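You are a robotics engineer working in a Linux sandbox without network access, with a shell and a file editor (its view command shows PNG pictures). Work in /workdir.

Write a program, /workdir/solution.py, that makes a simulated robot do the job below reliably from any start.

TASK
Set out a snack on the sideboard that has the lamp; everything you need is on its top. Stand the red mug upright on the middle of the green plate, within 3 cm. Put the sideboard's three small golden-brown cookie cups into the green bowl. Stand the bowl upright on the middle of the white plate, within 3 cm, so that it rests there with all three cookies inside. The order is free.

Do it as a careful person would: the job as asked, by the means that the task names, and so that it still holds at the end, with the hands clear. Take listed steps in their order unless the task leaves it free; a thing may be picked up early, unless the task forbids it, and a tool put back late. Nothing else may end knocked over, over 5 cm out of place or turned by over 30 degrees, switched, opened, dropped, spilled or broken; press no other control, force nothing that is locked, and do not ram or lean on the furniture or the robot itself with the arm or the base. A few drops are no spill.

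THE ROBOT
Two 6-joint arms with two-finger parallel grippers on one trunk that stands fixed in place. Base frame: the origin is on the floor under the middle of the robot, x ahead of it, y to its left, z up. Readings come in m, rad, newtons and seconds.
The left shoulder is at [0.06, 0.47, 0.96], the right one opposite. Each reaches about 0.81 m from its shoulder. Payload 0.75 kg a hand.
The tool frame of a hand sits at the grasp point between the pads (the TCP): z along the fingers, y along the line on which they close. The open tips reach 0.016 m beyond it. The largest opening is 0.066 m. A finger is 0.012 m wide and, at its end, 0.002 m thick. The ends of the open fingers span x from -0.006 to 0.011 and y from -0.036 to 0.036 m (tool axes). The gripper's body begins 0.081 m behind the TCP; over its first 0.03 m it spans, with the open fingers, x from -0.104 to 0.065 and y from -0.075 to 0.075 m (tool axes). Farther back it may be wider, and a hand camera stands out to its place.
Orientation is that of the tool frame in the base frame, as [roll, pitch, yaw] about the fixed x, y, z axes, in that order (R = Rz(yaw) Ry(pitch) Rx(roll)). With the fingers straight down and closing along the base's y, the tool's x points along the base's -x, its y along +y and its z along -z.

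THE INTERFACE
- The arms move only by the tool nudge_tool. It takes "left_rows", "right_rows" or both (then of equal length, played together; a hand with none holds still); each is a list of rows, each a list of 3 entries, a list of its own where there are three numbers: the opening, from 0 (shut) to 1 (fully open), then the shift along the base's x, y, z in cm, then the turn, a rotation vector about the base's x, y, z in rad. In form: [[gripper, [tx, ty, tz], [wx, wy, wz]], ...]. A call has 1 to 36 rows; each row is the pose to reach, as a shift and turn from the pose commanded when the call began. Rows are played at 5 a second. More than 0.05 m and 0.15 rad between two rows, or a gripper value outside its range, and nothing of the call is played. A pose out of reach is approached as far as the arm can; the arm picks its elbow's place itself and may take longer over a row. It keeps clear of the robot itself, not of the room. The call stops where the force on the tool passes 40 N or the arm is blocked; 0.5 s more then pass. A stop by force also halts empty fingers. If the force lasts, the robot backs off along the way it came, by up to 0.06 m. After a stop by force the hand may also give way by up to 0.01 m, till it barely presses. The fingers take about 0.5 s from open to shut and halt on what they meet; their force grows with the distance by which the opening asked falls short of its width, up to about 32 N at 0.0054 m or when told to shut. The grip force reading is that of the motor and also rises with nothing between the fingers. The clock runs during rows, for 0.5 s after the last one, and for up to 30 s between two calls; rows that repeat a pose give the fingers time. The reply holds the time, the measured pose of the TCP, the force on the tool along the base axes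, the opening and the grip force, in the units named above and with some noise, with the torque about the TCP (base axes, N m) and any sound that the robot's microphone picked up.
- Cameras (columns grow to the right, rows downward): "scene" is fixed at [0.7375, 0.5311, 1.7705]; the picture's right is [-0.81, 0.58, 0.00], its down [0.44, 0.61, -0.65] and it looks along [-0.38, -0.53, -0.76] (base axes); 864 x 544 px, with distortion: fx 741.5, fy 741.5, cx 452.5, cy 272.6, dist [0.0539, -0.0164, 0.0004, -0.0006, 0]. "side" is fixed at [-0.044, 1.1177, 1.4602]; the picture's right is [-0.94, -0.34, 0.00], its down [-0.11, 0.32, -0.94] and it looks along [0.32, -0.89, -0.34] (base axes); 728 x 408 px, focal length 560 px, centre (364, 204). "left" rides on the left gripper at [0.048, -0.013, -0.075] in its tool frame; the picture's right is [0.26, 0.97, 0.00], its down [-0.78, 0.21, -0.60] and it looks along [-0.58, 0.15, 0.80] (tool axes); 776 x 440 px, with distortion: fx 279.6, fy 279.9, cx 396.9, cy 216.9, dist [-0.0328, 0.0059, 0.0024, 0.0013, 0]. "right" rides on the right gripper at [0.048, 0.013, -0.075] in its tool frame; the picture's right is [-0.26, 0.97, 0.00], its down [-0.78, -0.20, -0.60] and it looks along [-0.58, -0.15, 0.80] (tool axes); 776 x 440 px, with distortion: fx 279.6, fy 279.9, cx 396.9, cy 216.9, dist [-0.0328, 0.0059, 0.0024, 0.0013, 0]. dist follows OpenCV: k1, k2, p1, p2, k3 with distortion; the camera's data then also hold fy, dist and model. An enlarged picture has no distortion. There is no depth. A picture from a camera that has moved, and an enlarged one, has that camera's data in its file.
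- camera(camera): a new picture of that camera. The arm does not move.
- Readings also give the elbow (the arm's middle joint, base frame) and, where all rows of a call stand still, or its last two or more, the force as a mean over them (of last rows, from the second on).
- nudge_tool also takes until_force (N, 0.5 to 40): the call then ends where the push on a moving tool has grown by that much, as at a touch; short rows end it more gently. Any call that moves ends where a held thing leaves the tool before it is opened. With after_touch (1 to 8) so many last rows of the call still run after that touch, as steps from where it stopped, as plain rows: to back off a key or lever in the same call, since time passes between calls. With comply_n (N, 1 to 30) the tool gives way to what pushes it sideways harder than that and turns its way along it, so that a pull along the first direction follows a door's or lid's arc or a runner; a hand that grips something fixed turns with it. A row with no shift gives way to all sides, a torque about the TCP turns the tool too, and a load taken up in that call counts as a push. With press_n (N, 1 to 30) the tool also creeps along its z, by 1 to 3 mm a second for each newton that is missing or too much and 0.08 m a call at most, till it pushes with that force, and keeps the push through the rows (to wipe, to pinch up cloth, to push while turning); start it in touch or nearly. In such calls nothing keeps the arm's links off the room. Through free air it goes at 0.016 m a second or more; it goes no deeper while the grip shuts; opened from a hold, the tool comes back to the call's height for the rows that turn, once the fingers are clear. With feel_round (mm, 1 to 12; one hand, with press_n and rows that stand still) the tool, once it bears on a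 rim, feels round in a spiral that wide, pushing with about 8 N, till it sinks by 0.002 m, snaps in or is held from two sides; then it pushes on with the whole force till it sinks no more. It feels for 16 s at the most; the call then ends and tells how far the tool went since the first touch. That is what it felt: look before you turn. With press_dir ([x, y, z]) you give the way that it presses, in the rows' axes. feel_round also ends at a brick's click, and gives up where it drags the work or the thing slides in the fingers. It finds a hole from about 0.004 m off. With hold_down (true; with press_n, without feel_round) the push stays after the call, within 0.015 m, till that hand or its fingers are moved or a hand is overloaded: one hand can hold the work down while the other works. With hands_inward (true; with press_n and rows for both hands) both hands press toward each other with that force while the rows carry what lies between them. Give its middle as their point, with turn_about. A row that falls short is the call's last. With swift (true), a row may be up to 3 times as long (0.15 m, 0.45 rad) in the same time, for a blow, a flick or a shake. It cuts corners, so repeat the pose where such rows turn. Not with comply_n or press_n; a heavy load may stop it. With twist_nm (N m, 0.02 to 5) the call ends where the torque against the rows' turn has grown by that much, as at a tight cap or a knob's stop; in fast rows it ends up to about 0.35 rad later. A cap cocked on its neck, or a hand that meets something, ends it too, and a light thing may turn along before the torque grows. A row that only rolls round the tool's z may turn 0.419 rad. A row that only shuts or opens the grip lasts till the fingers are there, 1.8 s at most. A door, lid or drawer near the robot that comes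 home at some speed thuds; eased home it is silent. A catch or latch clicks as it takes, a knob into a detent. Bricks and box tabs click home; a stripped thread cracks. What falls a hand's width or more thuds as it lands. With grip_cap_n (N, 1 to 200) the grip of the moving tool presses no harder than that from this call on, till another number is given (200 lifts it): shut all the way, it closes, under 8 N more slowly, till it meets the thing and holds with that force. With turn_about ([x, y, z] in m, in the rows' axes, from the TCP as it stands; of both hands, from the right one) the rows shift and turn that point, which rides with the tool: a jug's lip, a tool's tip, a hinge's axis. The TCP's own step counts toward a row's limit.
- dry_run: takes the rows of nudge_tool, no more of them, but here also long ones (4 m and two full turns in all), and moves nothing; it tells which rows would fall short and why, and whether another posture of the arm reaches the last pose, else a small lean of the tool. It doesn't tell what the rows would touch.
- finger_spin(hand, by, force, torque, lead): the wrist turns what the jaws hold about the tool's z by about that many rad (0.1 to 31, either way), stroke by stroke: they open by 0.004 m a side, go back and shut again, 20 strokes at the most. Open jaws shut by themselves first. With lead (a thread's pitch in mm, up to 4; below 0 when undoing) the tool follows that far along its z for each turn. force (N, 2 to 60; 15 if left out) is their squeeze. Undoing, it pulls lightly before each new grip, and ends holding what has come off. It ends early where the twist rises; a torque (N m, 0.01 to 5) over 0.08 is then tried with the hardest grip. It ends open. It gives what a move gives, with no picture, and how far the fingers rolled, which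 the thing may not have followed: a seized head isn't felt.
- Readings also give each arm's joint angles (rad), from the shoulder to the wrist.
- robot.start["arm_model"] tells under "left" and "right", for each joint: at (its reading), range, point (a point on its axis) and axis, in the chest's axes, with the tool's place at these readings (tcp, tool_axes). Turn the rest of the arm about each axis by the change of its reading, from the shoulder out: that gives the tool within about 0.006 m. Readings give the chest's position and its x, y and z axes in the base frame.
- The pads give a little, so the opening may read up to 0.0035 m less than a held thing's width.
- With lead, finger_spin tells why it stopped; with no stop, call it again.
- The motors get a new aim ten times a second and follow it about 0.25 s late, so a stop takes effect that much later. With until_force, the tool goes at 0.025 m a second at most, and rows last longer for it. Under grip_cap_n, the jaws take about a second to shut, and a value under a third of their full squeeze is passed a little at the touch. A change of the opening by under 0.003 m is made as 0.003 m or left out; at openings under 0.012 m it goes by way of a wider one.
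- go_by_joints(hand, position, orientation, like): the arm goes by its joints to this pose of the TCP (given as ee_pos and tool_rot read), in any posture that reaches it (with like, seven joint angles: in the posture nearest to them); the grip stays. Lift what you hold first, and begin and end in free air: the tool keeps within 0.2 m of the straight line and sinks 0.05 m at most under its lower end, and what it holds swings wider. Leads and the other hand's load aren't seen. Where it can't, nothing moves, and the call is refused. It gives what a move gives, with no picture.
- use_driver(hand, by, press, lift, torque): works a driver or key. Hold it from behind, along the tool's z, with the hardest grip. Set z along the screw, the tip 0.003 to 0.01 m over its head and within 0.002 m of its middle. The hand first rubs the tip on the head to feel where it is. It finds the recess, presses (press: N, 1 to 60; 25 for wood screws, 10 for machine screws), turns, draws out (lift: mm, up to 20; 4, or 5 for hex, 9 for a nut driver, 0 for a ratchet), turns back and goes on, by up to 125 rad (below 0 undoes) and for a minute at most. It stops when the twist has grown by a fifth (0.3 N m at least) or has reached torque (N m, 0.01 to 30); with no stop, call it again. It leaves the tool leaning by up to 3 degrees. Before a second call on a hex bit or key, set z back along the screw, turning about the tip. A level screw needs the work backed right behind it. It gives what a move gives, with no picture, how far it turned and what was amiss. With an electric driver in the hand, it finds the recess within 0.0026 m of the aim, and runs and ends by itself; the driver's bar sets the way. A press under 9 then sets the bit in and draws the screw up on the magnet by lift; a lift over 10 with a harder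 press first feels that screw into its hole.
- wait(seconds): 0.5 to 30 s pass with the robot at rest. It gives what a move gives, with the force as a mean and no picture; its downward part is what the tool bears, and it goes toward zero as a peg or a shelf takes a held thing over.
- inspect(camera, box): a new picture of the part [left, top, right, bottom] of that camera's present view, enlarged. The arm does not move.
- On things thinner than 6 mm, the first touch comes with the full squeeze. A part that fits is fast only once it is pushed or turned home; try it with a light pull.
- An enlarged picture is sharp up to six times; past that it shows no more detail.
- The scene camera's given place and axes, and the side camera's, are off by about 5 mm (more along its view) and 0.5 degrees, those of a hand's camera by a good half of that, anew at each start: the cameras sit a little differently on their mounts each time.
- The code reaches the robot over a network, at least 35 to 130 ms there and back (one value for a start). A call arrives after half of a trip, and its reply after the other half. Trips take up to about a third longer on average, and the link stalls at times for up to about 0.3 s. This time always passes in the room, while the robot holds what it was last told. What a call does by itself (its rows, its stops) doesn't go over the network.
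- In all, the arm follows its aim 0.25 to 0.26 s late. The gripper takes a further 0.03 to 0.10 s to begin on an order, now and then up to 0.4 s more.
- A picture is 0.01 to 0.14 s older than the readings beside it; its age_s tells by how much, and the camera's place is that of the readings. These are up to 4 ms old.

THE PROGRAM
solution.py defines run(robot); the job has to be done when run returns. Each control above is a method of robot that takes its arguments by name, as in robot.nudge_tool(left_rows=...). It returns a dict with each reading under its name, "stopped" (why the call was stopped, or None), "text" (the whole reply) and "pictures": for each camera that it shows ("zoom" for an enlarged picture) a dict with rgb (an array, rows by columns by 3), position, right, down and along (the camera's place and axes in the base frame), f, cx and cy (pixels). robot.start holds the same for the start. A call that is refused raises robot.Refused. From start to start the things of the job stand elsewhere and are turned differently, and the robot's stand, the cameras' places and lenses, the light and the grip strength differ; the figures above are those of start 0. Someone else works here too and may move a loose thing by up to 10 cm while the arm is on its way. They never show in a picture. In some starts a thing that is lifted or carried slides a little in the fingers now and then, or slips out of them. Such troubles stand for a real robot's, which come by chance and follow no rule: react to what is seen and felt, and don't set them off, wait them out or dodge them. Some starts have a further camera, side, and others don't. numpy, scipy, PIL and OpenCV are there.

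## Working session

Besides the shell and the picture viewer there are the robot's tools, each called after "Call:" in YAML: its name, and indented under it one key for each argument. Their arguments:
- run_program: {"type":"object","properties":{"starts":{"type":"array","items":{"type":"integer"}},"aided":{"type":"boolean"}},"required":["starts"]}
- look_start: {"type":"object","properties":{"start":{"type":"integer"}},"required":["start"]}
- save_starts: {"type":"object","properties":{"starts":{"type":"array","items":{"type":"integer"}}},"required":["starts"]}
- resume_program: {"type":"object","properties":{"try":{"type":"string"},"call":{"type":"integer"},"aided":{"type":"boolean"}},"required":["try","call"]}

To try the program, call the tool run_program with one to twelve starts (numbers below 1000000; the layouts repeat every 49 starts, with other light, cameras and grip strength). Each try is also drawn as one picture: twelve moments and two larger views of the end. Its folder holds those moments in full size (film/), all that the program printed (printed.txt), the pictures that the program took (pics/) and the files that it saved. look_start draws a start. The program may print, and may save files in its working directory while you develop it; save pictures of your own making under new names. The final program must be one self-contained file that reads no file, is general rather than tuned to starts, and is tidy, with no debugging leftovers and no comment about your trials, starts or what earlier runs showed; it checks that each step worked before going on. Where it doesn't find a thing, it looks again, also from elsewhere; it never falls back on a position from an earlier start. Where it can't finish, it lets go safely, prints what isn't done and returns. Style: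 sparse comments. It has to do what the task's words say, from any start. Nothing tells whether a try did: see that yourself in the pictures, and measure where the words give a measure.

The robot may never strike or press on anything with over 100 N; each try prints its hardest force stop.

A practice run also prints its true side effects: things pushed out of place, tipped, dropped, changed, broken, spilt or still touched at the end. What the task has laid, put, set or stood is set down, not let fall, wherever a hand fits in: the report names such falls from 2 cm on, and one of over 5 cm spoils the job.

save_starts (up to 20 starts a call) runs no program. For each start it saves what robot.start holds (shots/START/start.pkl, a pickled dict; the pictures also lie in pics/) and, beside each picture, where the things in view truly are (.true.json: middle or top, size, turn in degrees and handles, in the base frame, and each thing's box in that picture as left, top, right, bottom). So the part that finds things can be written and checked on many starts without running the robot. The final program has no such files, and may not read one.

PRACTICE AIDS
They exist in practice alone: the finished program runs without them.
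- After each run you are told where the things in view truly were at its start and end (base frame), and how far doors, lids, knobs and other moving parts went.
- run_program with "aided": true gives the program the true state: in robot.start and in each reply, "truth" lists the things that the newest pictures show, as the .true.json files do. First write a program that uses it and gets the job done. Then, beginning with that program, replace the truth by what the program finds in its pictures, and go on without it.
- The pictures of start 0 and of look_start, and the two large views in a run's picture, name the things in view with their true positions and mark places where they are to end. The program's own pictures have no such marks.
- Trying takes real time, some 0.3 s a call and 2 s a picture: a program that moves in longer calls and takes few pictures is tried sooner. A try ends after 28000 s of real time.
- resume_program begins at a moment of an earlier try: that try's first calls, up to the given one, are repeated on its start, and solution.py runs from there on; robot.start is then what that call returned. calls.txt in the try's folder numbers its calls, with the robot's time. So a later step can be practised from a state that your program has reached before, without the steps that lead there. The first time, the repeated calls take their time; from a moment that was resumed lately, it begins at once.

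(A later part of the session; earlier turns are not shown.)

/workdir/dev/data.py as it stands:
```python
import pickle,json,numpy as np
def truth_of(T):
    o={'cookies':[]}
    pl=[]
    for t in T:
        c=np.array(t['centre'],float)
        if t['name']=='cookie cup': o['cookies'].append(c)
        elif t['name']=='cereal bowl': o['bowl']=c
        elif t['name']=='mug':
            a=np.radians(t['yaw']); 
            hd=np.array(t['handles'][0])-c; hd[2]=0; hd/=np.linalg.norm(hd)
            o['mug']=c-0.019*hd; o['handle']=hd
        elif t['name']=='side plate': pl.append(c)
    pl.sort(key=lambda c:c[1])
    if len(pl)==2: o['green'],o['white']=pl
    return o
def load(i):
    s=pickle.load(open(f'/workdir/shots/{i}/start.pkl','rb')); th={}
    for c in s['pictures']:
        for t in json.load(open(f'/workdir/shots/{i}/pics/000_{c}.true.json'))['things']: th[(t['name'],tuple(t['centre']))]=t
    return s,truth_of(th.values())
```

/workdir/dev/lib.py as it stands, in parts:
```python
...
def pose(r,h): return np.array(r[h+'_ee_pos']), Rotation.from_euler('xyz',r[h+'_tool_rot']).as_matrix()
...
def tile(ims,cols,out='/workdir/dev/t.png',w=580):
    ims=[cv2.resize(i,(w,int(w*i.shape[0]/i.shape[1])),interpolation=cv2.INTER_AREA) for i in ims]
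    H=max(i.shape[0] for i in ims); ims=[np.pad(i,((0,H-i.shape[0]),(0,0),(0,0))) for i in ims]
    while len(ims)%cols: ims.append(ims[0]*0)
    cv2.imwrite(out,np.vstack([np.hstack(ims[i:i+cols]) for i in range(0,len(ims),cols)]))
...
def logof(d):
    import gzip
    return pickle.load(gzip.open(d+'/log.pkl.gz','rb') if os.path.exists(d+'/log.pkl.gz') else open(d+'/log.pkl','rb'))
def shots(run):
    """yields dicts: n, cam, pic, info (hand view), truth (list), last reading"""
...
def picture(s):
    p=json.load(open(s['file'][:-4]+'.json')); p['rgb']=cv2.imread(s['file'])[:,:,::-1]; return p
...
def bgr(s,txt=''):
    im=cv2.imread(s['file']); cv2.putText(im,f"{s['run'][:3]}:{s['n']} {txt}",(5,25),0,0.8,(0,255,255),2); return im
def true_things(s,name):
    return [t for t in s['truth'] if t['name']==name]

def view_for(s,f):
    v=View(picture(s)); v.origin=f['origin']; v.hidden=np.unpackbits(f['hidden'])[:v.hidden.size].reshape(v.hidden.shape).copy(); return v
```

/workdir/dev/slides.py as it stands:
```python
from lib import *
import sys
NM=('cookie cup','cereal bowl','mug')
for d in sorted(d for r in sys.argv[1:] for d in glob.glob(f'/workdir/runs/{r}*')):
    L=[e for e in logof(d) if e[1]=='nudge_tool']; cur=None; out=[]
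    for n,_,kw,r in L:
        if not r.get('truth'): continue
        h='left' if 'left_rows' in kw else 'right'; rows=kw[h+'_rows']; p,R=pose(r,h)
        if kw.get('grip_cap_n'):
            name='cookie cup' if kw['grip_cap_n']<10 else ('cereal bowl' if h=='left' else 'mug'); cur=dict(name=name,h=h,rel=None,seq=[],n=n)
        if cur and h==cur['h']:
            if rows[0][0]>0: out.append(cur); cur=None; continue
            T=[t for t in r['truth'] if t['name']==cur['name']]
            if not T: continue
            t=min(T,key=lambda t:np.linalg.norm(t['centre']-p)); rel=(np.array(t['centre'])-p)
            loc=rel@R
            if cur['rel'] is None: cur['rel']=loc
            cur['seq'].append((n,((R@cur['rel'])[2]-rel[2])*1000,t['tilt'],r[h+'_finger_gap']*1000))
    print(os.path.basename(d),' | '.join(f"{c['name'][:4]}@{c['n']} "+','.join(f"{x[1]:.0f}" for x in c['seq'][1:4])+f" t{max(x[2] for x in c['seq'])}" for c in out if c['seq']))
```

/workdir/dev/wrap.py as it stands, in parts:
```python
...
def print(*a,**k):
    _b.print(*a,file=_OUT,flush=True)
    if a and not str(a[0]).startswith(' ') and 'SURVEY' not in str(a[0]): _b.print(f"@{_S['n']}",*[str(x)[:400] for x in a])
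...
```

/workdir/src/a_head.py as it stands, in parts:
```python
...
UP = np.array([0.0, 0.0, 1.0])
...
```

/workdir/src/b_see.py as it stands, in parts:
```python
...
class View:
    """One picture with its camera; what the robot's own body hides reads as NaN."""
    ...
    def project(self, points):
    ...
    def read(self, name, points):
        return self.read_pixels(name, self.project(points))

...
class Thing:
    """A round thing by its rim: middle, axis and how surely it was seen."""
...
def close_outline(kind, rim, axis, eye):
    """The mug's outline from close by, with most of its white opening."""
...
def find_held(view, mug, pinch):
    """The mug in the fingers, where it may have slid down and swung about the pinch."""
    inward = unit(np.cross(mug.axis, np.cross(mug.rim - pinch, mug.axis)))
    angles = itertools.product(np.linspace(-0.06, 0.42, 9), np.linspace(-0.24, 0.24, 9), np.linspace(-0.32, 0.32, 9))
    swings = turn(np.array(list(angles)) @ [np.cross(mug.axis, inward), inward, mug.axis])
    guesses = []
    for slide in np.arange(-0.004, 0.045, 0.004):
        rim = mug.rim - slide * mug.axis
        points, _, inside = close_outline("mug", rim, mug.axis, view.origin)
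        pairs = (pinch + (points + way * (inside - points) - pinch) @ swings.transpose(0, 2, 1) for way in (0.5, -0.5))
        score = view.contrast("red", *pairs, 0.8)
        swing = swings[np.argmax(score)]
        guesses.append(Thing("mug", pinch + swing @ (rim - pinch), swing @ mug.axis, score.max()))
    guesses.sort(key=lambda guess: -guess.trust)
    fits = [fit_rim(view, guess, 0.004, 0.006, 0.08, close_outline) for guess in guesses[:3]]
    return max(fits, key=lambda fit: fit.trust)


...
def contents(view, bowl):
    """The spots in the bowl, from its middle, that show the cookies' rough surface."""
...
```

Call:
run_program:
  starts: [15,17,13,28,29,30,31,32,33,34,35,36]
  aided: true

```text
start 15: the program ran to its end; ended at 210 s after 147 calls; force stops 0; side effects: none; picture: runs/013_start15/film.png
truly, at the start (base frame, m): mug middle [0.332, -0.116, 0.947], turned -90.0 degrees; side plate middle [0.55, -0.135, 0.91], turned -90.0 degrees; cookie cup middle [0.331, 0.178, 0.92], turned 120.0 degrees; cereal bowl middle [0.319, 0.054, 0.934], turned 177.0 degrees; cookie cup middle [0.42, 0.288, 0.921], turned 109.0 degrees; cookie cup middle [0.339, 0.376, 0.92], turned -106.0 degrees; side plate middle [0.56, 0.07, 0.911], turned -90.0 degrees; table lamp cord middle [0.597, 0.178, 0.913]; lamp knob middle [0.349, 0.564, 0.985], turned to 90.0 degrees (shut 0.0, open 90.0)
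truly, at the end (base frame, m): mug middle [0.539, -0.145, 0.954], turned -98.0 degrees; side plate middle [0.55, -0.135, 0.91], turned -90.0 degrees; cookie cup middle [0.544, 0.073, 0.935], turned 174.0 degrees; cereal bowl middle [0.561, 0.066, 0.941], turned -135.0 degrees; cookie cup middle [0.575, 0.041, 0.946], turned 82.0 degrees; cookie cup middle [0.584, 0.087, 0.948], turned -34.0 degrees; side plate middle [0.56, 0.07, 0.911], turned -90.0 degrees; lamp knob middle [0.349, 0.564, 0.985], turned to 90.0 degrees (shut 0.0, open 90.0); table lamp middle [0.349, 0.652, 1.075], turned -90.0 degrees; table lamp cord middle [0.597, 0.178, 0.913]
truly, parts that move: lamp knob turns from 0 (shut) to 90 (open) degrees: 90 at the start, 90 to 90 on the way, 90 at the end; right sideboard drawer slides from 0 (shut) to 340 (open) mm: 0 at the start, 0 to 0 on the way, 0 at the end; wide sideboard drawer slides from 0 (shut) to 340 (open) mm: 0 at the start, 0 to 0 on the way, 0 at the end
@147 END 147 calls 207s real 402

start 17: the program ran to its end; ended at 197 s after 134 calls; force stops 0; side effects: none; picture: runs/013_start17/film.png
truly, at the start (base frame, m): mug middle [0.309, -0.175, 0.947], turned -90.0 degrees; side plate middle [0.55, -0.135, 0.91], turned -90.0 degrees; cookie cup middle [0.304, 0.18, 0.92], turned -97.0 degrees; cereal bowl middle [0.341, 0.016, 0.934], turned 70.0 degrees; cookie cup middle [0.41, 0.18, 0.921], turned -90.0 degrees; cookie cup middle [0.34, 0.27, 0.92], turned -144.0 degrees; side plate middle [0.56, 0.07, 0.911], turned -90.0 degrees; table lamp cord middle [0.597, 0.178, 0.913]; right sideboard drawer middle [0.472, 0.016, 0.761], slid to 0.0 (shut 0.0, open 0.34)
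truly, at the end (base frame, m): mug middle [0.545, -0.146, 0.954], turned -74.0 degrees; side plate middle [0.55, -0.135, 0.91], turned -90.0 degrees; cookie cup middle [0.562, 0.09, 0.936], turned -147.0 degrees; cereal bowl middle [0.557, 0.071, 0.941], turned 41.0 degrees; cookie cup middle [0.535, 0.052, 0.945], turned -175.0 degrees; cookie cup middle [0.582, 0.052, 0.948], turned -133.0 degrees; side plate middle [0.559, 0.07, 0.911], turned -90.0 degrees; lamp knob middle [0.349, 0.564, 0.985], turned to 90.0 degrees (shut 0.0, open 90.0); table lamp middle [0.349, 0.652, 1.075], turned -90.0 degrees; table lamp cord middle [0.597, 0.178, 0.913]
truly, parts that move: right sideboard drawer slides from 0 (shut) to 340 (open) mm: 0 at the start, 0 to 0 on the way, 0 at the end; lamp knob turns from 0 (shut) to 90 (open) degrees: 90 at the start, 90 to 90 on the way, 90 at the end
@134 END 134 calls 194s real 388

start 13: the program ran to its end; ended at 201 s after 141 calls; force stops 0; side effects: none; picture: runs/013_start13/film.png
truly, at the start (base frame, m): mug middle [0.299, -0.138, 0.947], turned -90.0 degrees; side plate middle [0.55, -0.135, 0.91], turned -90.0 degrees; cookie cup middle [0.304, 0.181, 0.92], turned 111.0 degrees; cereal bowl middle [0.38, 0.05, 0.934], turned -90.0 degrees; cookie cup middle [0.428, 0.207, 0.921], turned -91.0 degrees; cookie cup middle [0.332, 0.362, 0.92], turned -56.0 degrees; side plate middle [0.56, 0.07, 0.911], turned -90.0 degrees; table lamp cord middle [0.597, 0.178, 0.913]; lamp knob middle [0.349, 0.564, 0.985], turned to 90.0 degrees (shut 0.0, open 90.0)
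truly, at the end (base frame, m): mug middle [0.538, -0.144, 0.954], turned -81.0 degrees; side plate middle [0.55, -0.135, 0.91], turned -90.0 degrees; cookie cup middle [0.563, 0.088, 0.935], turned 75.0 degrees; cereal bowl middle [0.56, 0.07, 0.941], turned -122.0 degrees; cookie cup middle [0.541, 0.048, 0.946], turned 177.0 degrees; cookie cup middle [0.588, 0.054, 0.949], turned -64.0 degrees; side plate middle [0.56, 0.07, 0.911], turned -90.0 degrees; table lamp middle [0.349, 0.652, 1.075], turned -90.0 degrees; table lamp cord middle [0.597, 0.178, 0.913]
truly, parts that move: lamp knob turns from 0 (shut) to 90 (open) degrees: 90 at the start, 90 to 90 on the way, 90 at the end; right sideboard drawer slides from 0 (shut) to 340 (open) mm: 0 at the start, 0 to 0 on the way, 0 at the end; wide sideboard drawer slides from 0 (shut) to 340 (open) mm: 0 at the start, 0 to 0 on the way, 0 at the end
@141 END 141 calls 198s real 396

start 28: the program ran to its end; ended at 204 s after 140 calls; force stops 0; side effects: none; picture: runs/013_start28/film.png
truly, at the start (base frame, m): mug middle [0.43, -0.245, 0.947], turned -90.0 degrees; side plate middle [0.6, -0.185, 0.91], turned -90.0 degrees; cookie cup middle [0.344, 0.119, 0.92], turned -165.0 degrees; cereal bowl middle [0.43, 0.0, 0.934], turned -90.0 degrees; cookie cup middle [0.451, 0.116, 0.921], turned 87.0 degrees; cookie cup middle [0.337, 0.242, 0.92], turned 37.0 degrees; side plate middle [0.61, 0.02, 0.911], turned -90.0 degrees
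truly, at the end (base frame, m): mug middle [0.599, -0.188, 0.954], turned -90.0 degrees; side plate middle [0.6, -0.185, 0.91], turned -90.0 degrees; cookie cup middle [0.617, 0.042, 0.939], turned -56.0 degrees; cereal bowl middle [0.6, 0.027, 0.941], turned -50.0 degrees; cookie cup middle [0.582, 0.024, 0.936], turned 135.0 degrees; cookie cup middle [0.619, -0.001, 0.951], turned 20.0 degrees; side plate middle [0.61, 0.02, 0.911], turned -90.0 degrees; table lamp middle [0.399, 0.602, 1.075], turned -90.0 degrees
truly, parts that move: right sideboard drawer slides from 0 (shut) to 340 (open) mm: 0 at the start, 0 to 0 on the way, 0 at the end; wide sideboard drawer slides from 0 (shut) to 340 (open) mm: 0 at the start, 0 to 0 on the way, 0 at the end
@140 END 140 calls 200s real 404

start 29: the program ran to its end; ended at 195 s after 133 calls; force stops 0; side effects: none; picture: runs/013_start29/film.png
truly, at the start (base frame, m): mug middle [0.355, -0.052, 0.947], turned -90.0 degrees; side plate middle [0.6, -0.085, 0.91], turned -90.0 degrees; cookie cup middle [0.344, 0.222, 0.92], turned -117.0 degrees; cereal bowl middle [0.43, 0.1, 0.934], turned -90.0 degrees; cookie cup middle [0.437, 0.214, 0.921], turned -1.0 degrees; cookie cup middle [0.388, 0.361, 0.92], turned -142.0 degrees; side plate middle [0.61, 0.12, 0.911], turned -90.0 degrees; table lamp cord middle [0.647, 0.228, 0.913]
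truly, at the end (base frame, m): mug middle [0.613, -0.101, 0.954], turned -77.0 degrees; side plate middle [0.6, -0.085, 0.91], turned -90.0 degrees; cookie cup middle [0.593, 0.096, 0.946], turned 169.0 degrees; cereal bowl middle [0.613, 0.119, 0.941], turned -125.0 degrees; cookie cup middle [0.612, 0.138, 0.937], turned -6.0 degrees; cookie cup middle [0.637, 0.101, 0.947], turned -157.0 degrees; side plate middle [0.609, 0.12, 0.911], turned -90.0 degrees; table lamp middle [0.399, 0.702, 1.075], turned -90.0 degrees; table lamp cord middle [0.647, 0.228, 0.913]
truly, parts that move: lamp knob turns from 0 (shut) to 90 (open) degrees: 90 at the start, 90 to 90 on the way, 90 at the end; right sideboard drawer slides from 0 (shut) to 340 (open) mm: 0 at the start, 0 to 0 on the way, 0 at the end; wide sideboard drawer slides from 0 (shut) to 340 (open) mm: 0 at the start, 0 to 0 on the way, 0 at the end
@122 Looking again: the mug slid in the fingers.
@133 END 133 calls 192s real 368

start 30: the program ran to its end; ended at 226 s after 161 calls; force stops 0; side effects: none; picture: runs/013_start30/film.png
truly, at the start (base frame, m): mug middle [0.37, -0.217, 0.947], turned -90.0 degrees; side plate middle [0.6, -0.185, 0.91], turned -90.0 degrees; cookie cup middle [0.338, 0.113, 0.92], turned -134.0 degrees; cereal bowl middle [0.389, -0.022, 0.934], turned -172.0 degrees; cookie cup middle [0.466, 0.22, 0.921], turned 176.0 degrees; cookie cup middle [0.363, 0.241, 0.92], turned -162.0 degrees; side plate middle [0.61, 0.02, 0.911], turned -90.0 degrees; table lamp cord middle [0.647, 0.128, 0.913]
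truly, at the end (base frame, m): mug middle [0.594, -0.197, 0.954], turned -72.0 degrees; side plate middle [0.6, -0.185, 0.91], turned -90.0 degrees; cookie cup middle [0.584, 0.021, 0.935], turned -74.0 degrees; cereal bowl middle [0.602, 0.021, 0.941], turned -119.0 degrees; cookie cup middle [0.621, 0.044, 0.948], turned -114.0 degrees; cookie cup middle [0.622, -0.004, 0.947], turned 167.0 degrees; side plate middle [0.61, 0.02, 0.911], turned -90.0 degrees; table lamp middle [0.399, 0.602, 1.075], turned -90.0 degrees
truly, parts that move: lamp knob turns from 0 (shut) to 90 (open) degrees: 90 at the start, 90 to 90 on the way, 90 at the end; right sideboard drawer slides from 0 (shut) to 340 (open) mm: 0 at the start, 0 to 0 on the way, 0 at the end; wide sideboard drawer slides from 0 (shut) to 340 (open) mm: 0 at the start, 0 to 0 on the way, 0 at the end
@121 Looking again: the mug slid in the fingers.
@161 END 161 calls 223s real 437

start 31: the program ran to its end; ended at 202 s after 139 calls; force stops 0; side effects: none; picture: runs/013_start31/film.png
truly, at the start (base frame, m): mug middle [0.336, -0.142, 0.947], turned -90.0 degrees; side plate middle [0.55, -0.135, 0.91], turned -90.0 degrees; cookie cup middle [0.338, 0.174, 0.92], turned -164.0 degrees; cereal bowl middle [0.38, 0.05, 0.934], turned -90.0 degrees; cookie cup middle [0.417, 0.243, 0.921], turned 74.0 degrees; cookie cup middle [0.344, 0.276, 0.92], turned 176.0 degrees; side plate middle [0.56, 0.07, 0.911], turned -90.0 degrees; table lamp cord middle [0.597, 0.178, 0.913]; lamp knob middle [0.349, 0.564, 0.985], turned to 90.0 degrees (shut 0.0, open 90.0)
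truly, at the end (base frame, m): mug middle [0.547, -0.146, 0.954], turned -106.0 degrees; side plate middle [0.55, -0.135, 0.91], turned -90.0 degrees; cookie cup middle [0.563, 0.083, 0.935], turned 161.0 degrees; cereal bowl middle [0.562, 0.065, 0.941], turned -118.0 degrees; cookie cup middle [0.548, 0.041, 0.946], turned -10.0 degrees; cookie cup middle [0.592, 0.052, 0.95], turned 179.0 degrees; side plate middle [0.559, 0.07, 0.911], turned -90.0 degrees; lamp knob middle [0.349, 0.564, 0.985], turned to 90.0 degrees (shut 0.0, open 90.0); table lamp middle [0.349, 0.652, 1.075], turned -90.0 degrees; table lamp cord middle [0.597, 0.178, 0.913]
truly, parts that move: lamp knob turns from 0 (shut) to 90 (open) degrees: 90 at the start, 90 to 90 on the way, 90 at the end; right sideboard drawer slides from 0 (shut) to 340 (open) mm: 0 at the start, 0 to 0 on the way, 0 at the end
@139 END 139 calls 198s real 382

start 32: the program ran to its end; ended at 200 s after 139 calls; force stops 0; side effects: none; picture: runs/013_start32/film.png
truly, at the start (base frame, m): mug middle [0.343, -0.162, 0.947], turned -90.0 degrees; side plate middle [0.55, -0.135, 0.91], turned -90.0 degrees; cookie cup middle [0.32, 0.17, 0.92], turned -90.0 degrees; cereal bowl middle [0.323, 0.0, 0.934], turned -175.0 degrees; cookie cup middle [0.409, 0.228, 0.921], turned -95.0 degrees; cookie cup middle [0.314, 0.234, 0.92], turned 175.0 degrees; side plate middle [0.56, 0.07, 0.911], turned -90.0 degrees; table lamp cord middle [0.597, 0.178, 0.913]
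truly, at the end (base frame, m): mug middle [0.541, -0.146, 0.954], turned -97.0 degrees; side plate middle [0.55, -0.135, 0.91], turned -90.0 degrees; cookie cup middle [0.547, 0.051, 0.935], turned -26.0 degrees; cereal bowl middle [0.56, 0.063, 0.941], turned -109.0 degrees; cookie cup middle [0.586, 0.039, 0.954], turned -125.0 degrees; cookie cup middle [0.581, 0.083, 0.944], turned -88.0 degrees; side plate middle [0.56, 0.07, 0.911], turned -90.0 degrees; lamp knob middle [0.349, 0.564, 0.985], turned to 90.0 degrees (shut 0.0, open 90.0); table lamp middle [0.349, 0.652, 1.075], turned -90.0 degrees; table lamp cord middle [0.597, 0.178, 0.913]
truly, parts that move: lamp knob turns from 0 (shut) to 90 (open) degrees: 90 at the start, 90 to 90 on the way, 90 at the end; right sideboard drawer slides from 0 (shut) to 340 (open) mm: 0 at the start, 0 to 0 on the way, 0 at the end
@139 END 139 calls 196s real 395

start 33: the program ran to its end; ended at 215 s after 139 calls; force stops 0; side effects: none; picture: runs/013_start33/film.png
truly, at the start (base frame, m): mug middle [0.382, -0.202, 0.947], turned -90.0 degrees; side plate middle [0.6, -0.185, 0.91], turned -90.0 degrees; cookie cup middle [0.378, 0.109, 0.92], turned 34.0 degrees; cereal bowl middle [0.371, -0.036, 0.934], turned -173.0 degrees; cookie cup middle [0.427, 0.202, 0.921], turned 71.0 degrees; cookie cup middle [0.384, 0.282, 0.92], turned -73.0 degrees; side plate middle [0.61, 0.02, 0.911], turned -90.0 degrees
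truly, at the end (base frame, m): mug middle [0.597, -0.203, 0.954], turned -88.0 degrees; side plate middle [0.6, -0.185, 0.91], turned -90.0 degrees; cookie cup middle [0.609, 0.044, 0.936], turned -8.0 degrees; cereal bowl middle [0.606, 0.025, 0.941], turned 161.0 degrees; cookie cup middle [0.592, 0.0, 0.942], turned -11.0 degrees; cookie cup middle [0.636, 0.012, 0.95], turned -67.0 degrees; side plate middle [0.61, 0.02, 0.911], turned -90.0 degrees; table lamp middle [0.399, 0.602, 1.075], turned -90.0 degrees
truly, parts that move: right sideboard drawer slides from 0 (shut) to 340 (open) mm: 0 at the start, 0 to 0 on the way, 0 at the end; wide sideboard drawer slides from 0 (shut) to 340 (open) mm: 0 at the start, 0 to 0 on the way, 0 at the end; lamp knob turns from 0 (shut) to 90 (open) degrees: 90 at the start, 90 to 90 on the way, 90 at the end
@139 END 139 calls 212s real 404

start 34: the program ran to its end; ended at 201 s after 142 calls; force stops 0; side effects: none; picture: runs/013_start34/film.png
truly, at the start (base frame, m): mug middle [0.305, -0.161, 0.947], turned -90.0 degrees; side plate middle [0.55, -0.135, 0.91], turned -90.0 degrees; cookie cup middle [0.29, 0.176, 0.92], turned 133.0 degrees; cereal bowl middle [0.38, 0.05, 0.934], turned -90.0 degrees; cookie cup middle [0.373, 0.17, 0.921], turned -99.0 degrees; cookie cup middle [0.292, 0.331, 0.92], turned -170.0 degrees; side plate middle [0.56, 0.07, 0.911], turned -90.0 degrees; lamp knob middle [0.349, 0.564, 0.985], turned to 90.0 degrees (shut 0.0, open 90.0); table lamp cord middle [0.597, 0.178, 0.913]; right sideboard drawer middle [0.472, 0.016, 0.761], slid to 0.0 (shut 0.0, open 0.34)
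truly, at the end (base frame, m): mug middle [0.541, -0.141, 0.954], turned -87.0 degrees; side plate middle [0.55, -0.135, 0.91], turned -90.0 degrees; cookie cup middle [0.58, 0.089, 0.946], turned -124.0 degrees; cereal bowl middle [0.563, 0.066, 0.941], turned -29.0 degrees; cookie cup middle [0.547, 0.06, 0.936], turned -7.0 degrees; cookie cup middle [0.587, 0.045, 0.948], turned 176.0 degrees; side plate middle [0.56, 0.07, 0.911], turned -90.0 degrees; table lamp middle [0.349, 0.652, 1.075], turned -90.0 degrees; table lamp cord middle [0.597, 0.178, 0.913]
truly, parts that move: lamp knob turns from 0 (shut) to 90 (open) degrees: 90 at the start, 90 to 90 on the way, 90 at the end; right sideboard drawer slides from 0 (shut) to 340 (open) mm: 0 at the start, 0 to 0 on the way, 0 at the end; wide sideboard drawer slides from 0 (shut) to 340 (open) mm: 0 at the start, 0 to 0 on the way, 0 at the end
@142 END 142 calls 198s real 386

start 35: the program ran to its end; ended at 218 s after 158 calls; force stops 0; side effects: none; picture: runs/013_start35/film.png
truly, at the start (base frame, m): mug middle [0.296, -0.171, 0.947], turned -90.0 degrees; side plate middle [0.55, -0.135, 0.91], turned -90.0 degrees; cookie cup middle [0.299, 0.173, 0.92], turned 43.0 degrees; cereal bowl middle [0.358, 0.011, 0.934], turned 89.0 degrees; cookie cup middle [0.378, 0.193, 0.921], turned -147.0 degrees; cookie cup middle [0.315, 0.272, 0.92], turned -30.0 degrees; side plate middle [0.56, 0.07, 0.911], turned -90.0 degrees; table lamp cord middle [0.597, 0.178, 0.913]; lamp knob middle [0.349, 0.564, 0.985], turned to 90.0 degrees (shut 0.0, open 90.0)
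truly, at the end (base frame, m): mug middle [0.544, -0.149, 0.954], turned -87.0 degrees; side plate middle [0.55, -0.135, 0.91], turned -90.0 degrees; cookie cup middle [0.54, 0.065, 0.935], turned 86.0 degrees; cereal bowl middle [0.558, 0.067, 0.941], turned 144.0 degrees; cookie cup middle [0.579, 0.089, 0.947], turned -73.0 degrees; cookie cup middle [0.577, 0.041, 0.948], turned -50.0 degrees; side plate middle [0.56, 0.07, 0.911], turned -90.0 degrees; lamp knob middle [0.349, 0.564, 0.985], turned to 90.0 degrees (shut 0.0, open 90.0); table lamp middle [0.349, 0.652, 1.075], turned -90.0 degrees; table lamp cord middle [0.597, 0.178, 0.913]
truly, parts that move: lamp knob turns from 0 (shut) to 90 (open) degrees: 90 at the start, 90 to 90 on the way, 90 at the end; right sideboard drawer slides from 0 (shut) to 340 (open) mm: 0 at the start, 0 to 0 on the way, 0 at the end; wide sideboard drawer slides from 0 (shut) to 340 (open) mm: 0 at the start, 0 to 0 on the way, 0 at the end
@119 Looking again: the mug slid in the fingers.
@158 END 158 calls 215s real 418

start 36: the program ran to its end; ended at 246 s after 159 calls; force stops 0; side effects: cookie cup was let fall 2 cm into its place; picture: runs/013_start36/film.png
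truly, at the start (base frame, m): mug middle [0.345, -0.165, 0.947], turned -90.0 degrees; side plate middle [0.6, -0.185, 0.91], turned -90.0 degrees; cookie cup middle [0.396, 0.125, 0.92], turned -90.0 degrees; cereal bowl middle [0.43, 0.0, 0.934], turned -90.0 degrees; cookie cup middle [0.469, 0.181, 0.921], turned 174.0 degrees; cookie cup middle [0.339, 0.293, 0.92], turned -172.0 degrees; side plate middle [0.61, 0.02, 0.911], turned -90.0 degrees; lamp knob middle [0.399, 0.514, 0.985], turned to 90.0 degrees (shut 0.0, open 90.0); table lamp cord middle [0.647, 0.128, 0.913]; table lamp middle [0.399, 0.602, 1.075], turned -90.0 degrees
truly, at the end (base frame, m): mug middle [0.598, -0.197, 0.954], turned -95.0 degrees; side plate middle [0.6, -0.185, 0.91], turned -90.0 degrees; cookie cup middle [0.579, 0.024, 0.935], turned -20.0 degrees; cereal bowl middle [0.597, 0.027, 0.941], turned -32.0 degrees; cookie cup middle [0.623, 0.021, 0.941], turned -167.0 degrees; cookie cup middle [0.602, 0.061, 0.945], turned -90.0 degrees; side plate middle [0.614, 0.019, 0.911], turned -88.0 degrees; lamp knob middle [0.399, 0.514, 0.985], turned to 90.0 degrees (shut 0.0, open 90.0); table lamp middle [0.399, 0.602, 1.075], turned -90.0 degrees
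truly, parts that move: lamp knob turns from 0 (shut) to 90 (open) degrees: 90 at the start, 90 to 90 on the way, 90 at the end; right sideboard drawer slides from 0 (shut) to 340 (open) mm: 0 at the start, 0 to 0 on the way, 0 at the end; wide sideboard drawer slides from 0 (shut) to 340 (open) mm: 0 at the start, 0 to 0 on the way, 0 at the end
@88 Looking again: the bowl slid in the fingers.
@159 Not done: the three cookies in the bowl.
@159 END 159 calls 243s real 478
```

```bash
cd /workdir/dev && python3 slides.py 013 | cut -c1-220; grep -h "tracked" ../runs/013*/log.txt | cut -c1-100; grep -H "content" ../runs/013_start36/log.txt | cut -c28-; for s in 29 30 35; do echo $s; grep -B7 -A7 "slid in" ../runs/013_start$s/log.txt | cut -c1-110; done
```

```text
013_start13 cook@16 -0,-0,-0 t1 | cook@38 -0,-0,-0 t8 | cook@69 -0,-1,0 t8 | cere@97 -0,0,0 t2 | mug@122 2,2,2 t12
013_start15 cook@16 -0,-1,-0 t1 | cook@38 0,-0,0 t5 | cook@69 0,-0,-0 t3 | cere@99 1,-4,-3 t5 | mug@127 0,1,1 t9
013_start17 cook@16 -2,-2,-2 t3 | cook@38 0,0,2 t11 | cook@61 1,1,1 t10 | cere@90 0,4,5 t3 | mug@115 0,0,0 t10
013_start28 cook@16 -0,-1,-1 t3 | cook@38 -0,-1,-1 t20 | cook@60 3,3,2 t36 | cere@90 1,-2,-1 t10 | mug@118 1,2,1 t3
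013_start29 cook@16 1,1,1 t2 | cook@40 -1,1,1 t11 | cook@62 1,2,2 t7 | cere@91 0,2,2 t2 | mug@118 5,7,4 t19
013_start30 cook@16 -0,1,0 t1 | cook@39 0,2,1 t17 | cook@60 1,3,4 t18 | cere@88 2,-3,-3 t10 | mug@119 5,5,4 t8 | mug@142 0,2,2 t13
013_start31 cook@16 -1,-0,-1 t1 | cook@38 -0,-0,-2 t9 | cook@61 0,1,1 t6 | cere@91 -0,-8,-7 t4 | mug@119 1,0,0 t3
013_start32 cook@16 0,0,-1 t1 | cook@40 -0,1,0 t11 | cook@63 0,-0,-0 t8 | cere@93 0,-4,-3 t3 | mug@120 0,1,2 t3
013_start33 cook@16 0,-0,1 t4 | cook@38 1,1,0 t17 | cook@61 1,-0,2 t16 | cere@90 2,2,0 t11 | mug@119 3,4,4 t5
013_start34 cook@16 -1,-0,0 t1 | cook@38 -1,0,-1 t8 | cook@68 0,1,-2 t14 | cere@97 0,-0,-0 t2 | mug@124 2,3,2 t10
013_start35 cook@16 -1,-0,1 t1 | cook@38 1,-0,-0 t14 | cook@60 1,1,3 t22 | cere@89 2,-3,-4 t3 | mug@117 5,4,2 t7 | mug@138 7,8,8 t9
013_start36 cook@16 -0,-1,-2 t4 | cook@38 0,-1,-5 t19 | cook@58 -0,-3,-0 t16 | cere@86 -0,24,7 t16 | mug@119 2,2,4 t8
  124 tracked mug[309 -113 1034] tr0.82 tl11 e[-2 -8 1]/11 drop 0 bottom 35
  126 tracked mug[547 -133 1033] tr0.90 tl12 e[-5 -6 1]/12 drop 0 bottom 34
  129 tracked mug[334 -89 1037] tr0.61 tl8 e[-9 0 -2]/9 drop -4 bottom 39
  131 tracked mug[543 -128 1035] tr0.71 tl9 e[-7 2 -2]/9 drop -4 bottom 37
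  117 tracked mug[318 -156 1035] tr0.78 tl9 e[-2 -11 -3]/11 drop 1 bottom 37
  119 tracked mug[552 -145 1034] tr0.91 tl9 e[-5 -8 -3]/10 drop 1 bottom 35
  120 tracked mug[436 -228 1031] tr0.84 tl2 e[2 -3 -1]/2 drop 1 bottom 36
  122 tracked mug[593 -185 1032] tr0.89 tl2 e[2 -3 -0]/2 drop 2 bottom 37
  120 tracked mug[357 -19 1030] tr0.81 tl14 e[-7 -2 2]/13 drop 2 bottom 30
  122 tracked mug[600 -97 1033] tr0.69 tl18 e[-14 -3 1]/19 drop 4 bottom 33
  121 tracked mug[396 -185 1019] tr0.57 tl11 e[18 7 -13]/8 drop 16 bottom 20
  144 tracked mug[400 -173 1031] tr0.62 tl6 e[11 11 -10]/6 drop 8 bottom 34
  146 tracked mug[608 -184 1042] tr0.89 tl13 e[-2 1 2]/13 drop -2 bottom 43
  121 tracked mug[338 -120 1039] tr0.70 tl3 e[-1 -2 -0]/2 drop -1 bottom 43
  123 tracked mug[551 -132 1032] tr0.82 tl3 e[-2 -2 -1]/3 drop 1 bottom 37
  122 tracked mug[352 -143 1026] tr0.58 tl7 e[4 -4 -8]/2 drop 6 bottom 28
  124 tracked mug[547 -132 1036] tr0.81 tl4 e[2 -3 -4]/3 drop 3 bottom 40
  121 tracked mug[394 -177 1027] tr0.60 tl8 e[3 1 -9]/4 drop 6 bottom 29
  123 tracked mug[599 -201 1042] tr0.86 tl6 e[-3 -3 0]/5 drop -2 bottom 45
  126 tracked mug[315 -141 1031] tr0.55 tl4 e[2 -11 -9]/10 drop 8 bottom 35
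  128 tracked mug[553 -132 1034] tr0.85 tl8 e[-1 -9 -4]/10 drop 3 bottom 36
  119 tracked mug[313 -139 1016] tr0.61 tl11 e[11 6 -14]/7 drop 18 bottom 17
  140 tracked mug[313 -132 1033] tr0.76 tl8 e[4 -1 2]/9 drop 4 bottom 35
  142 tracked mug[548 -138 1035] tr0.85 tl8 e[2 -2 3]/9 drop 4 bottom 37
  121 tracked mug[376 -197 1023] tr0.59 tl10 e[8 3 -10]/4 drop 10 bottom 25
  124 tracked mug[604 -187 1042] tr0.82 tl9 e[-3 -4 -0]/8 drop 1 bottom 44
:  31 content 143 filled 1
:  51 content 291 filled 2
:  73 content 438 filled 3
:  110 content 309 filled 2
29
  118 grip (0, 200) g8.3 f27.9 at[326 -2 981]
      ~119 mug [367 -35 981] tilt 13 d39
   119 174s r mv[326 -2 1017] e[2 5 3] F[0 1 -13] g4.7
  120 tracked mug[357 -19 1030] tr0.81 tl14 e[-7 -2 2]/13 drop 2 bottom 30
      ~121 mug [610 -113 985] tilt 19 d255
   121 179s r mv[581 -63 1028] e[-1 -4 -2] F[-22 -16 -10] g4.4
  122 tracked mug[600 -97 1033] tr0.69 tl18 e[-14 -3 1]/19 drop 4 bottom 33
Looking again: the mug slid in the fingers.
      ~123 mug [611 -113 957] tilt 17 d28
   123 183s r mv[580 -66 987] e[0 3 8] F[14 12 11] g4.7
  125 lower [973 6] True at[581 -62 995]
  126 grip (0.42,) g27.6 f0.0 at[581 -66 990]
      ~127 mug [613 -101 954] tilt 0 d8
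   127 187s r mv[552 -86 1038] e[1 2 2] F[19 14 2] g27.8
   128 192s r mv[267 -313 1090] e[-3 -3 9] F[9 8 6] g27.8
30
  117 look mug[383 -190 993] tr0.78 tl0 e[13 8 -1]/0 mt0.77 handle[13 -99] v1.10
   118 172s r mv[361 -160 979] e[-1 -2 -3] F[1 1 6] g29.1
      ~119 mug [377 -217 948] tilt 2 d7
  119 grip (0, 200) g7.3 f33.1 at[359 -162 976]
      ~120 mug [380 -210 985] tilt 8 d38
   120 175s r mv[359 -162 1012] e[4 3 7] F[0 0 -12] g7.0
  121 tracked mug[396 -185 1019] tr0.57 tl11 e[18 7 -13]/8 drop 16 bottom 20
Looking again: the mug slid in the fingers.
      ~122 mug [377 -215 949] tilt 8 d36
   122 179s r mv[364 -159 982] e[-3 -4 0] F[2 2 7] g7.0
  125 lower [968 6] True at[359 -159 978]
  126 grip (0.42,) g27.6 f0.1 at[360 -160 975]
   127 184s r mv[342 -176 1030] e[3 4 6] F[0 1 -9] g27.8
   128 187s r mv[267 -313 1090] e[-3 -3 3] F[-1 1 -9] g27.8
  130 fit bowl[601 23 974] -> bowl[602 24 974] tr1.00 tl0 e[-0 3 -1]/1
35
  115 look mug[303 -146 994] tr0.77 tl0 e[7 6 0]/0 mt0.85 handle[13 -99] v0.76
   116 165s r mv[276 -119 973] e[-1 -1 -4] F[-0 2 7] g29.0
      ~117 mug [303 -168 948] tilt 1 d8
  117 grip (0, 200) g5.3 f21.9 at[276 -122 968]
      ~118 mug [305 -164 983] tilt 7 d35
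   118 168s r mv[276 -122 1004] e[1 2 5] F[1 0 -13] g4.4
  119 tracked mug[313 -139 1016] tr0.61 tl11 e[11 6 -14]/7 drop 18 bottom 17
Looking again: the mug slid in the fingers.
      ~120 mug [303 -167 949] tilt 6 d34
   120 171s r mv[277 -119 974] e[-2 -2 -1] F[0 4 10] g4.4
  123 lower [960 6] True at[274 -118 970]
  124 grip (0.42,) g27.8 f0.0 at[275 -120 966]
   125 176s r mv[264 -135 1023] e[2 2 5] F[1 -0 -9] g28.1
   126 178s r mv[266 -133 1040] e[-1 -0 4] F[1 1 -8] g28.1
   127 181s r mv[267 -313 1090] e[-2 -1 2] F[-0 2 -8] g28.1
```

```bash
cd /workdir/dev && cat > t19.py <<'E'
from lib import *
ims=[]
for run,n in (('013_start30',121),('013_start35',119),('013_start34',126),('013_start29',122)):
    d='/workdir/runs/'+run; L=logof(d); s=[s for s in shots(d) if s['n']==n][0]; i=s['info']
    tk=[e[3] for e in L if e[1]=='took' and e[0]<n][-1]
    v=View(picture(s),i['R']@i['mount']); Q=i['R']@tk['R'].T; g=Thing('mug',i['p']+Q@(tk['rim']-tk['p']),Q@UP)
    f=find_held(v,g,i['p']); im=bgr(s)
    for t,c in((g,(255,0,255)),(f,(255,255,0))):
        for p in v.project(close_outline('mug',t.rim,t.axis,v.origin)[0]): cv2.circle(im,tuple(int(a) for a in p),2,c,-1)
    ims.append(im)
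for n in (73,110):
    s=[s for s in shots('013_start36') if s['n']==n][0]; f=s['fits'][0]; v=view_for(s,f); b=Thing('bowl',f['out'][0],f['out'][1]); im=bgr(s)
    for p in v.project(b.rim+contents(v,b)): cv2.circle(im,tuple(int(a) for a in p),1,(255,0,0),-1)
    ims.append(im)
tile(ims,2,w=700)
E
python3 t19.py
```

```text
(no output)
```

View /workdir/dev/t.png

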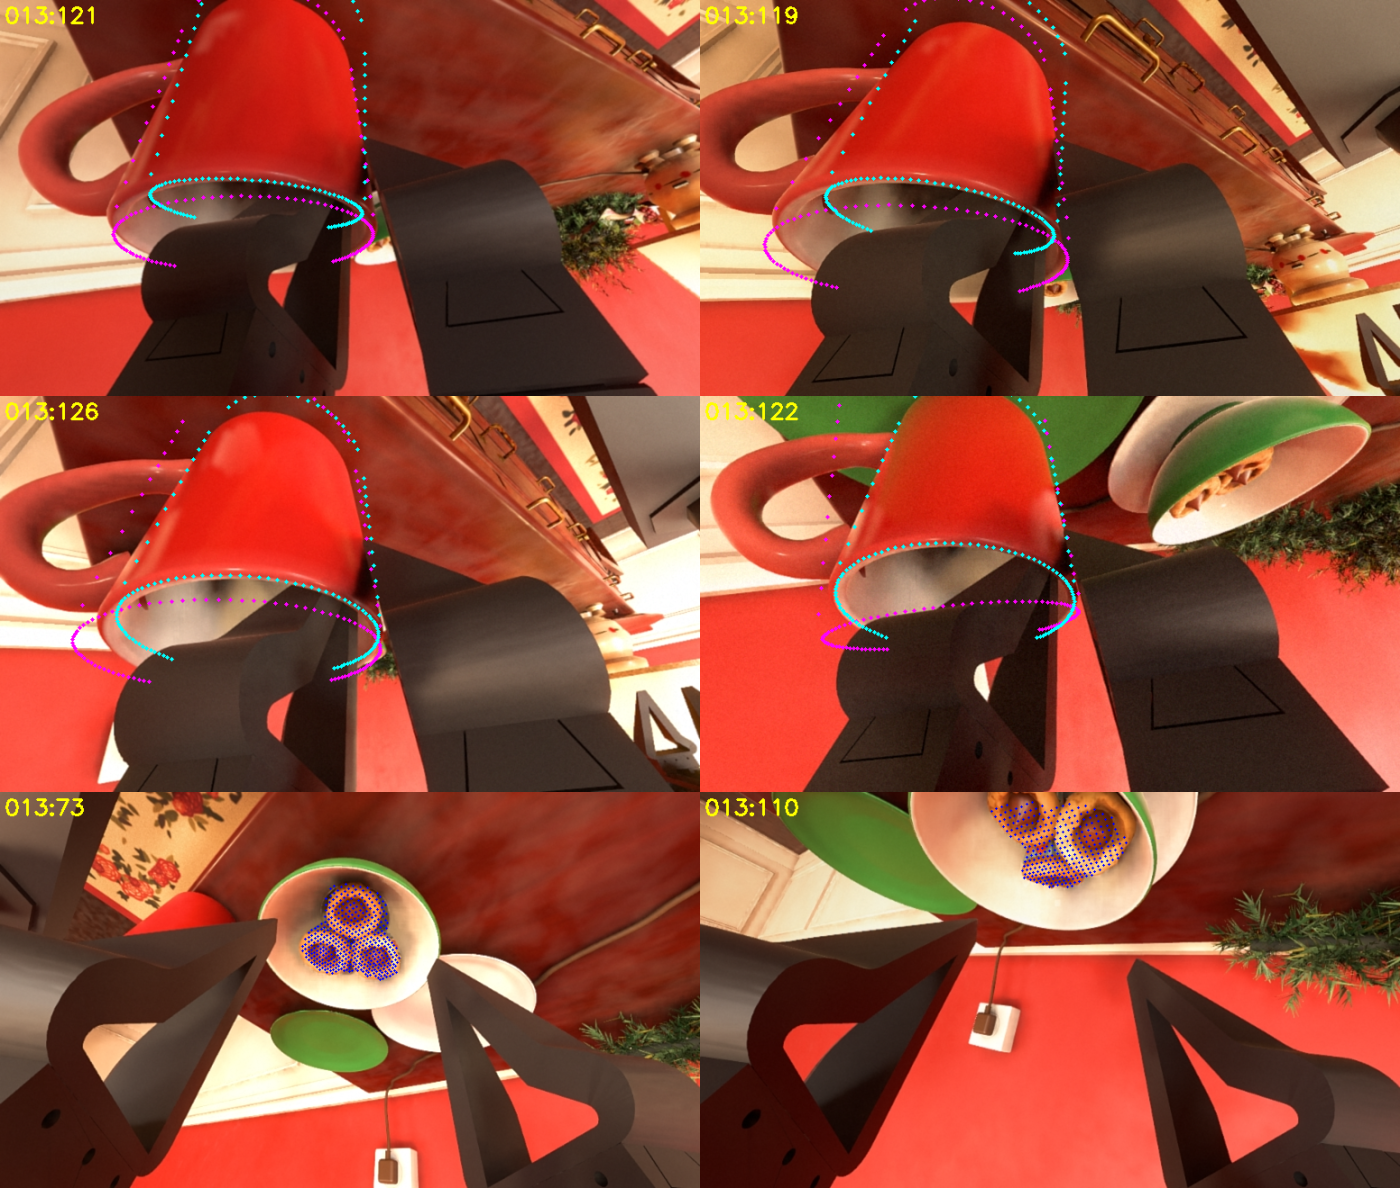

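```bash
cd /workdir/dev && cat > t20.py <<'E'
from lib import *
from multiprocessing import Pool
def cases(d):
    L=logof(d); took=[(e[0],e[3]) for e in L if e[1]=='took']; R=[]; N={e[0]:e[3] for e in L if e[1]=='nudge_tool'}
    for s in shots(d):
        i=s['info']
        if not(i and i['load']>1 and i['hand']=='right'): continue
        n0,tk=[t for t in took if t[0]<s['n']][-1]; r0=N[n0]; p0,R0=pose(r0,'right')
        T0=[t for t in r0['truth'] if t['name']=='mug']; t=true_things(s,'mug')
        if not T0 or not t: continue
        t=t[0]; Q=i['R']@R0.T
        R.append(dict(s=s,rim=i['p']+Q@(tk['rim']-p0),axis=Q@UP,tdrop=i['p'][2]-t['centre'][2]-p0[2]+T0[0]['centre'][2],ttilt=t['tilt'],first=i['p'][2]-p0[2]<0.01))
    return R
def job(c):
    s=c['s']; i=s['info']; v=View(picture(s),i['R']@i['mount']); g=Thing('mug',c['rim'],c['axis']); f=find_held(v,g,i['p'])
    return dict(run=s['run'],n=s['n'],first=c['first'],trust=f.trust,e=1000*((g.middle-f.middle)[2]-c['tdrop']),et=np.degrees(f.tilt)-c['ttilt'])
if __name__=='__main__':
    C=sum((cases(d) for r in sys.argv[1:] for d in sorted(glob.glob(f'/workdir/runs/{r}*'))),[])
    R0=Pool(2).map(job,C); P=[0,2,10,50,90,98,100]
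    for first in (0,1):
        R=[r for r in R0 if r['first']==first]
        if R: print(len(R),'drop err',np.percentile([r['e'] for r in R],P),'tilt err',np.percentile([r['et'] for r in R],P),'trust',np.percentile([100*r['trust'] for r in R],P))
    print([(r['run'],r['n'],round(r['e']),round(r['trust'],2)) for r in R0 if abs(r['e'])>7])
E
python3 t20.py 011 012 013
python3 - <<'E'
p='/workdir/src/b_see.py'; s=open(p).read()
s=s.replace('''    angles = itertools.product(np.linspace(-0.06, 0.42, 9), np.linspace(-0.24, 0.24, 9), np.linspace(-0.32, 0.32, 9))
''','''    angles = itertools.product(np.linspace(-0.16, 0.4, 9), np.linspace(-0.35, 0.35, 11), np.linspace(-0.36, 0.36, 13))
''').replace('''        rim = mug.rim - slide * mug.axis
        points, _, inside''','''        rim = mug.rim + (0.037 - (mug.rim - pinch) @ inward) * inward - slide * mug.axis
        points, _, inside''')
open(p,'w').write(s)
E
time python3 t20.py 011 012 013
```

```text
92 drop err [-7.4 -5.3 -4.   0.2  4.9  8.6 12. ] tilt err [-5.7 -2.5 -2.1 -0.2  1.6  4.3  5.6] trust [54.8 58.  61.6 82.  90.7 92.8 93.8]
65 drop err [-4.  -3.6 -2.   2.   8.6 14.1 15.5] tilt err [-2.4 -1.5 -0.4  1.2  5.5 12.1 14.3] trust [45.4 49.4 54.  69.9 79.1 91.3 92.8]
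[('011_start22', 174, 8, 0.61), ('011_start22', 198, 16, 0.5), ('011_start24', 201, -7, 0.65), ('011_start26', 205, 9, 0.55), ('012_start18', 14, 9, 0.54), ('012_start18', 30, 10, 0.58), ('012_start18', 112, 13, 0.6), ('012_start18', 165, 10, 0.51), ('012_start18', 199, 8, 0.84), ('012_start22', 116, 9, 0.58), ('012_start25', 63, 14, 0.49), ('012_start25', 177, 8, 0.59), ('013_start30', 121, 11, 0.57), ('013_start30', 144, 8, 0.62), ('013_start35', 119, 12, 0.61)]
92 drop err [-6.2 -5.4 -4.3 -0.1  4.1 11.6 14.4] tilt err [-6.8 -3.3 -2.  -0.3  1.7 10.6 13.1] trust [54.9 56.7 61.5 82.3 90.7 93.2 95.4]
65 drop err [-4.  -3.7 -2.1  1.6  6.2  9.1  9.9] tilt err [-2.1 -1.4 -0.4  1.3  4.6  8.  10.8] trust [55.1 55.8 60.6 72.6 83.2 91.1 92.8]
[('011_start22', 174, 7, 0.6), ('011_start22', 198, 9, 0.64), ('011_start22', 203, 12, 0.56), ('011_start24', 292, 14, 0.57), ('011_start26', 205, 8, 0.57), ('012_start13', 170, 8, 0.59), ('012_start18', 30, 8, 0.56), ('012_start18', 199, 8, 0.84), ('012_start22', 47, 10, 0.56), ('012_start22', 66, 9, 0.55), ('012_start22', 85, 11, 0.55), ('013_start30', 121, 11, 0.59), ('013_start30', 144, 12, 0.61)]
real	1m29.171s
user	2m50.725s
sys	0m3.163s
```

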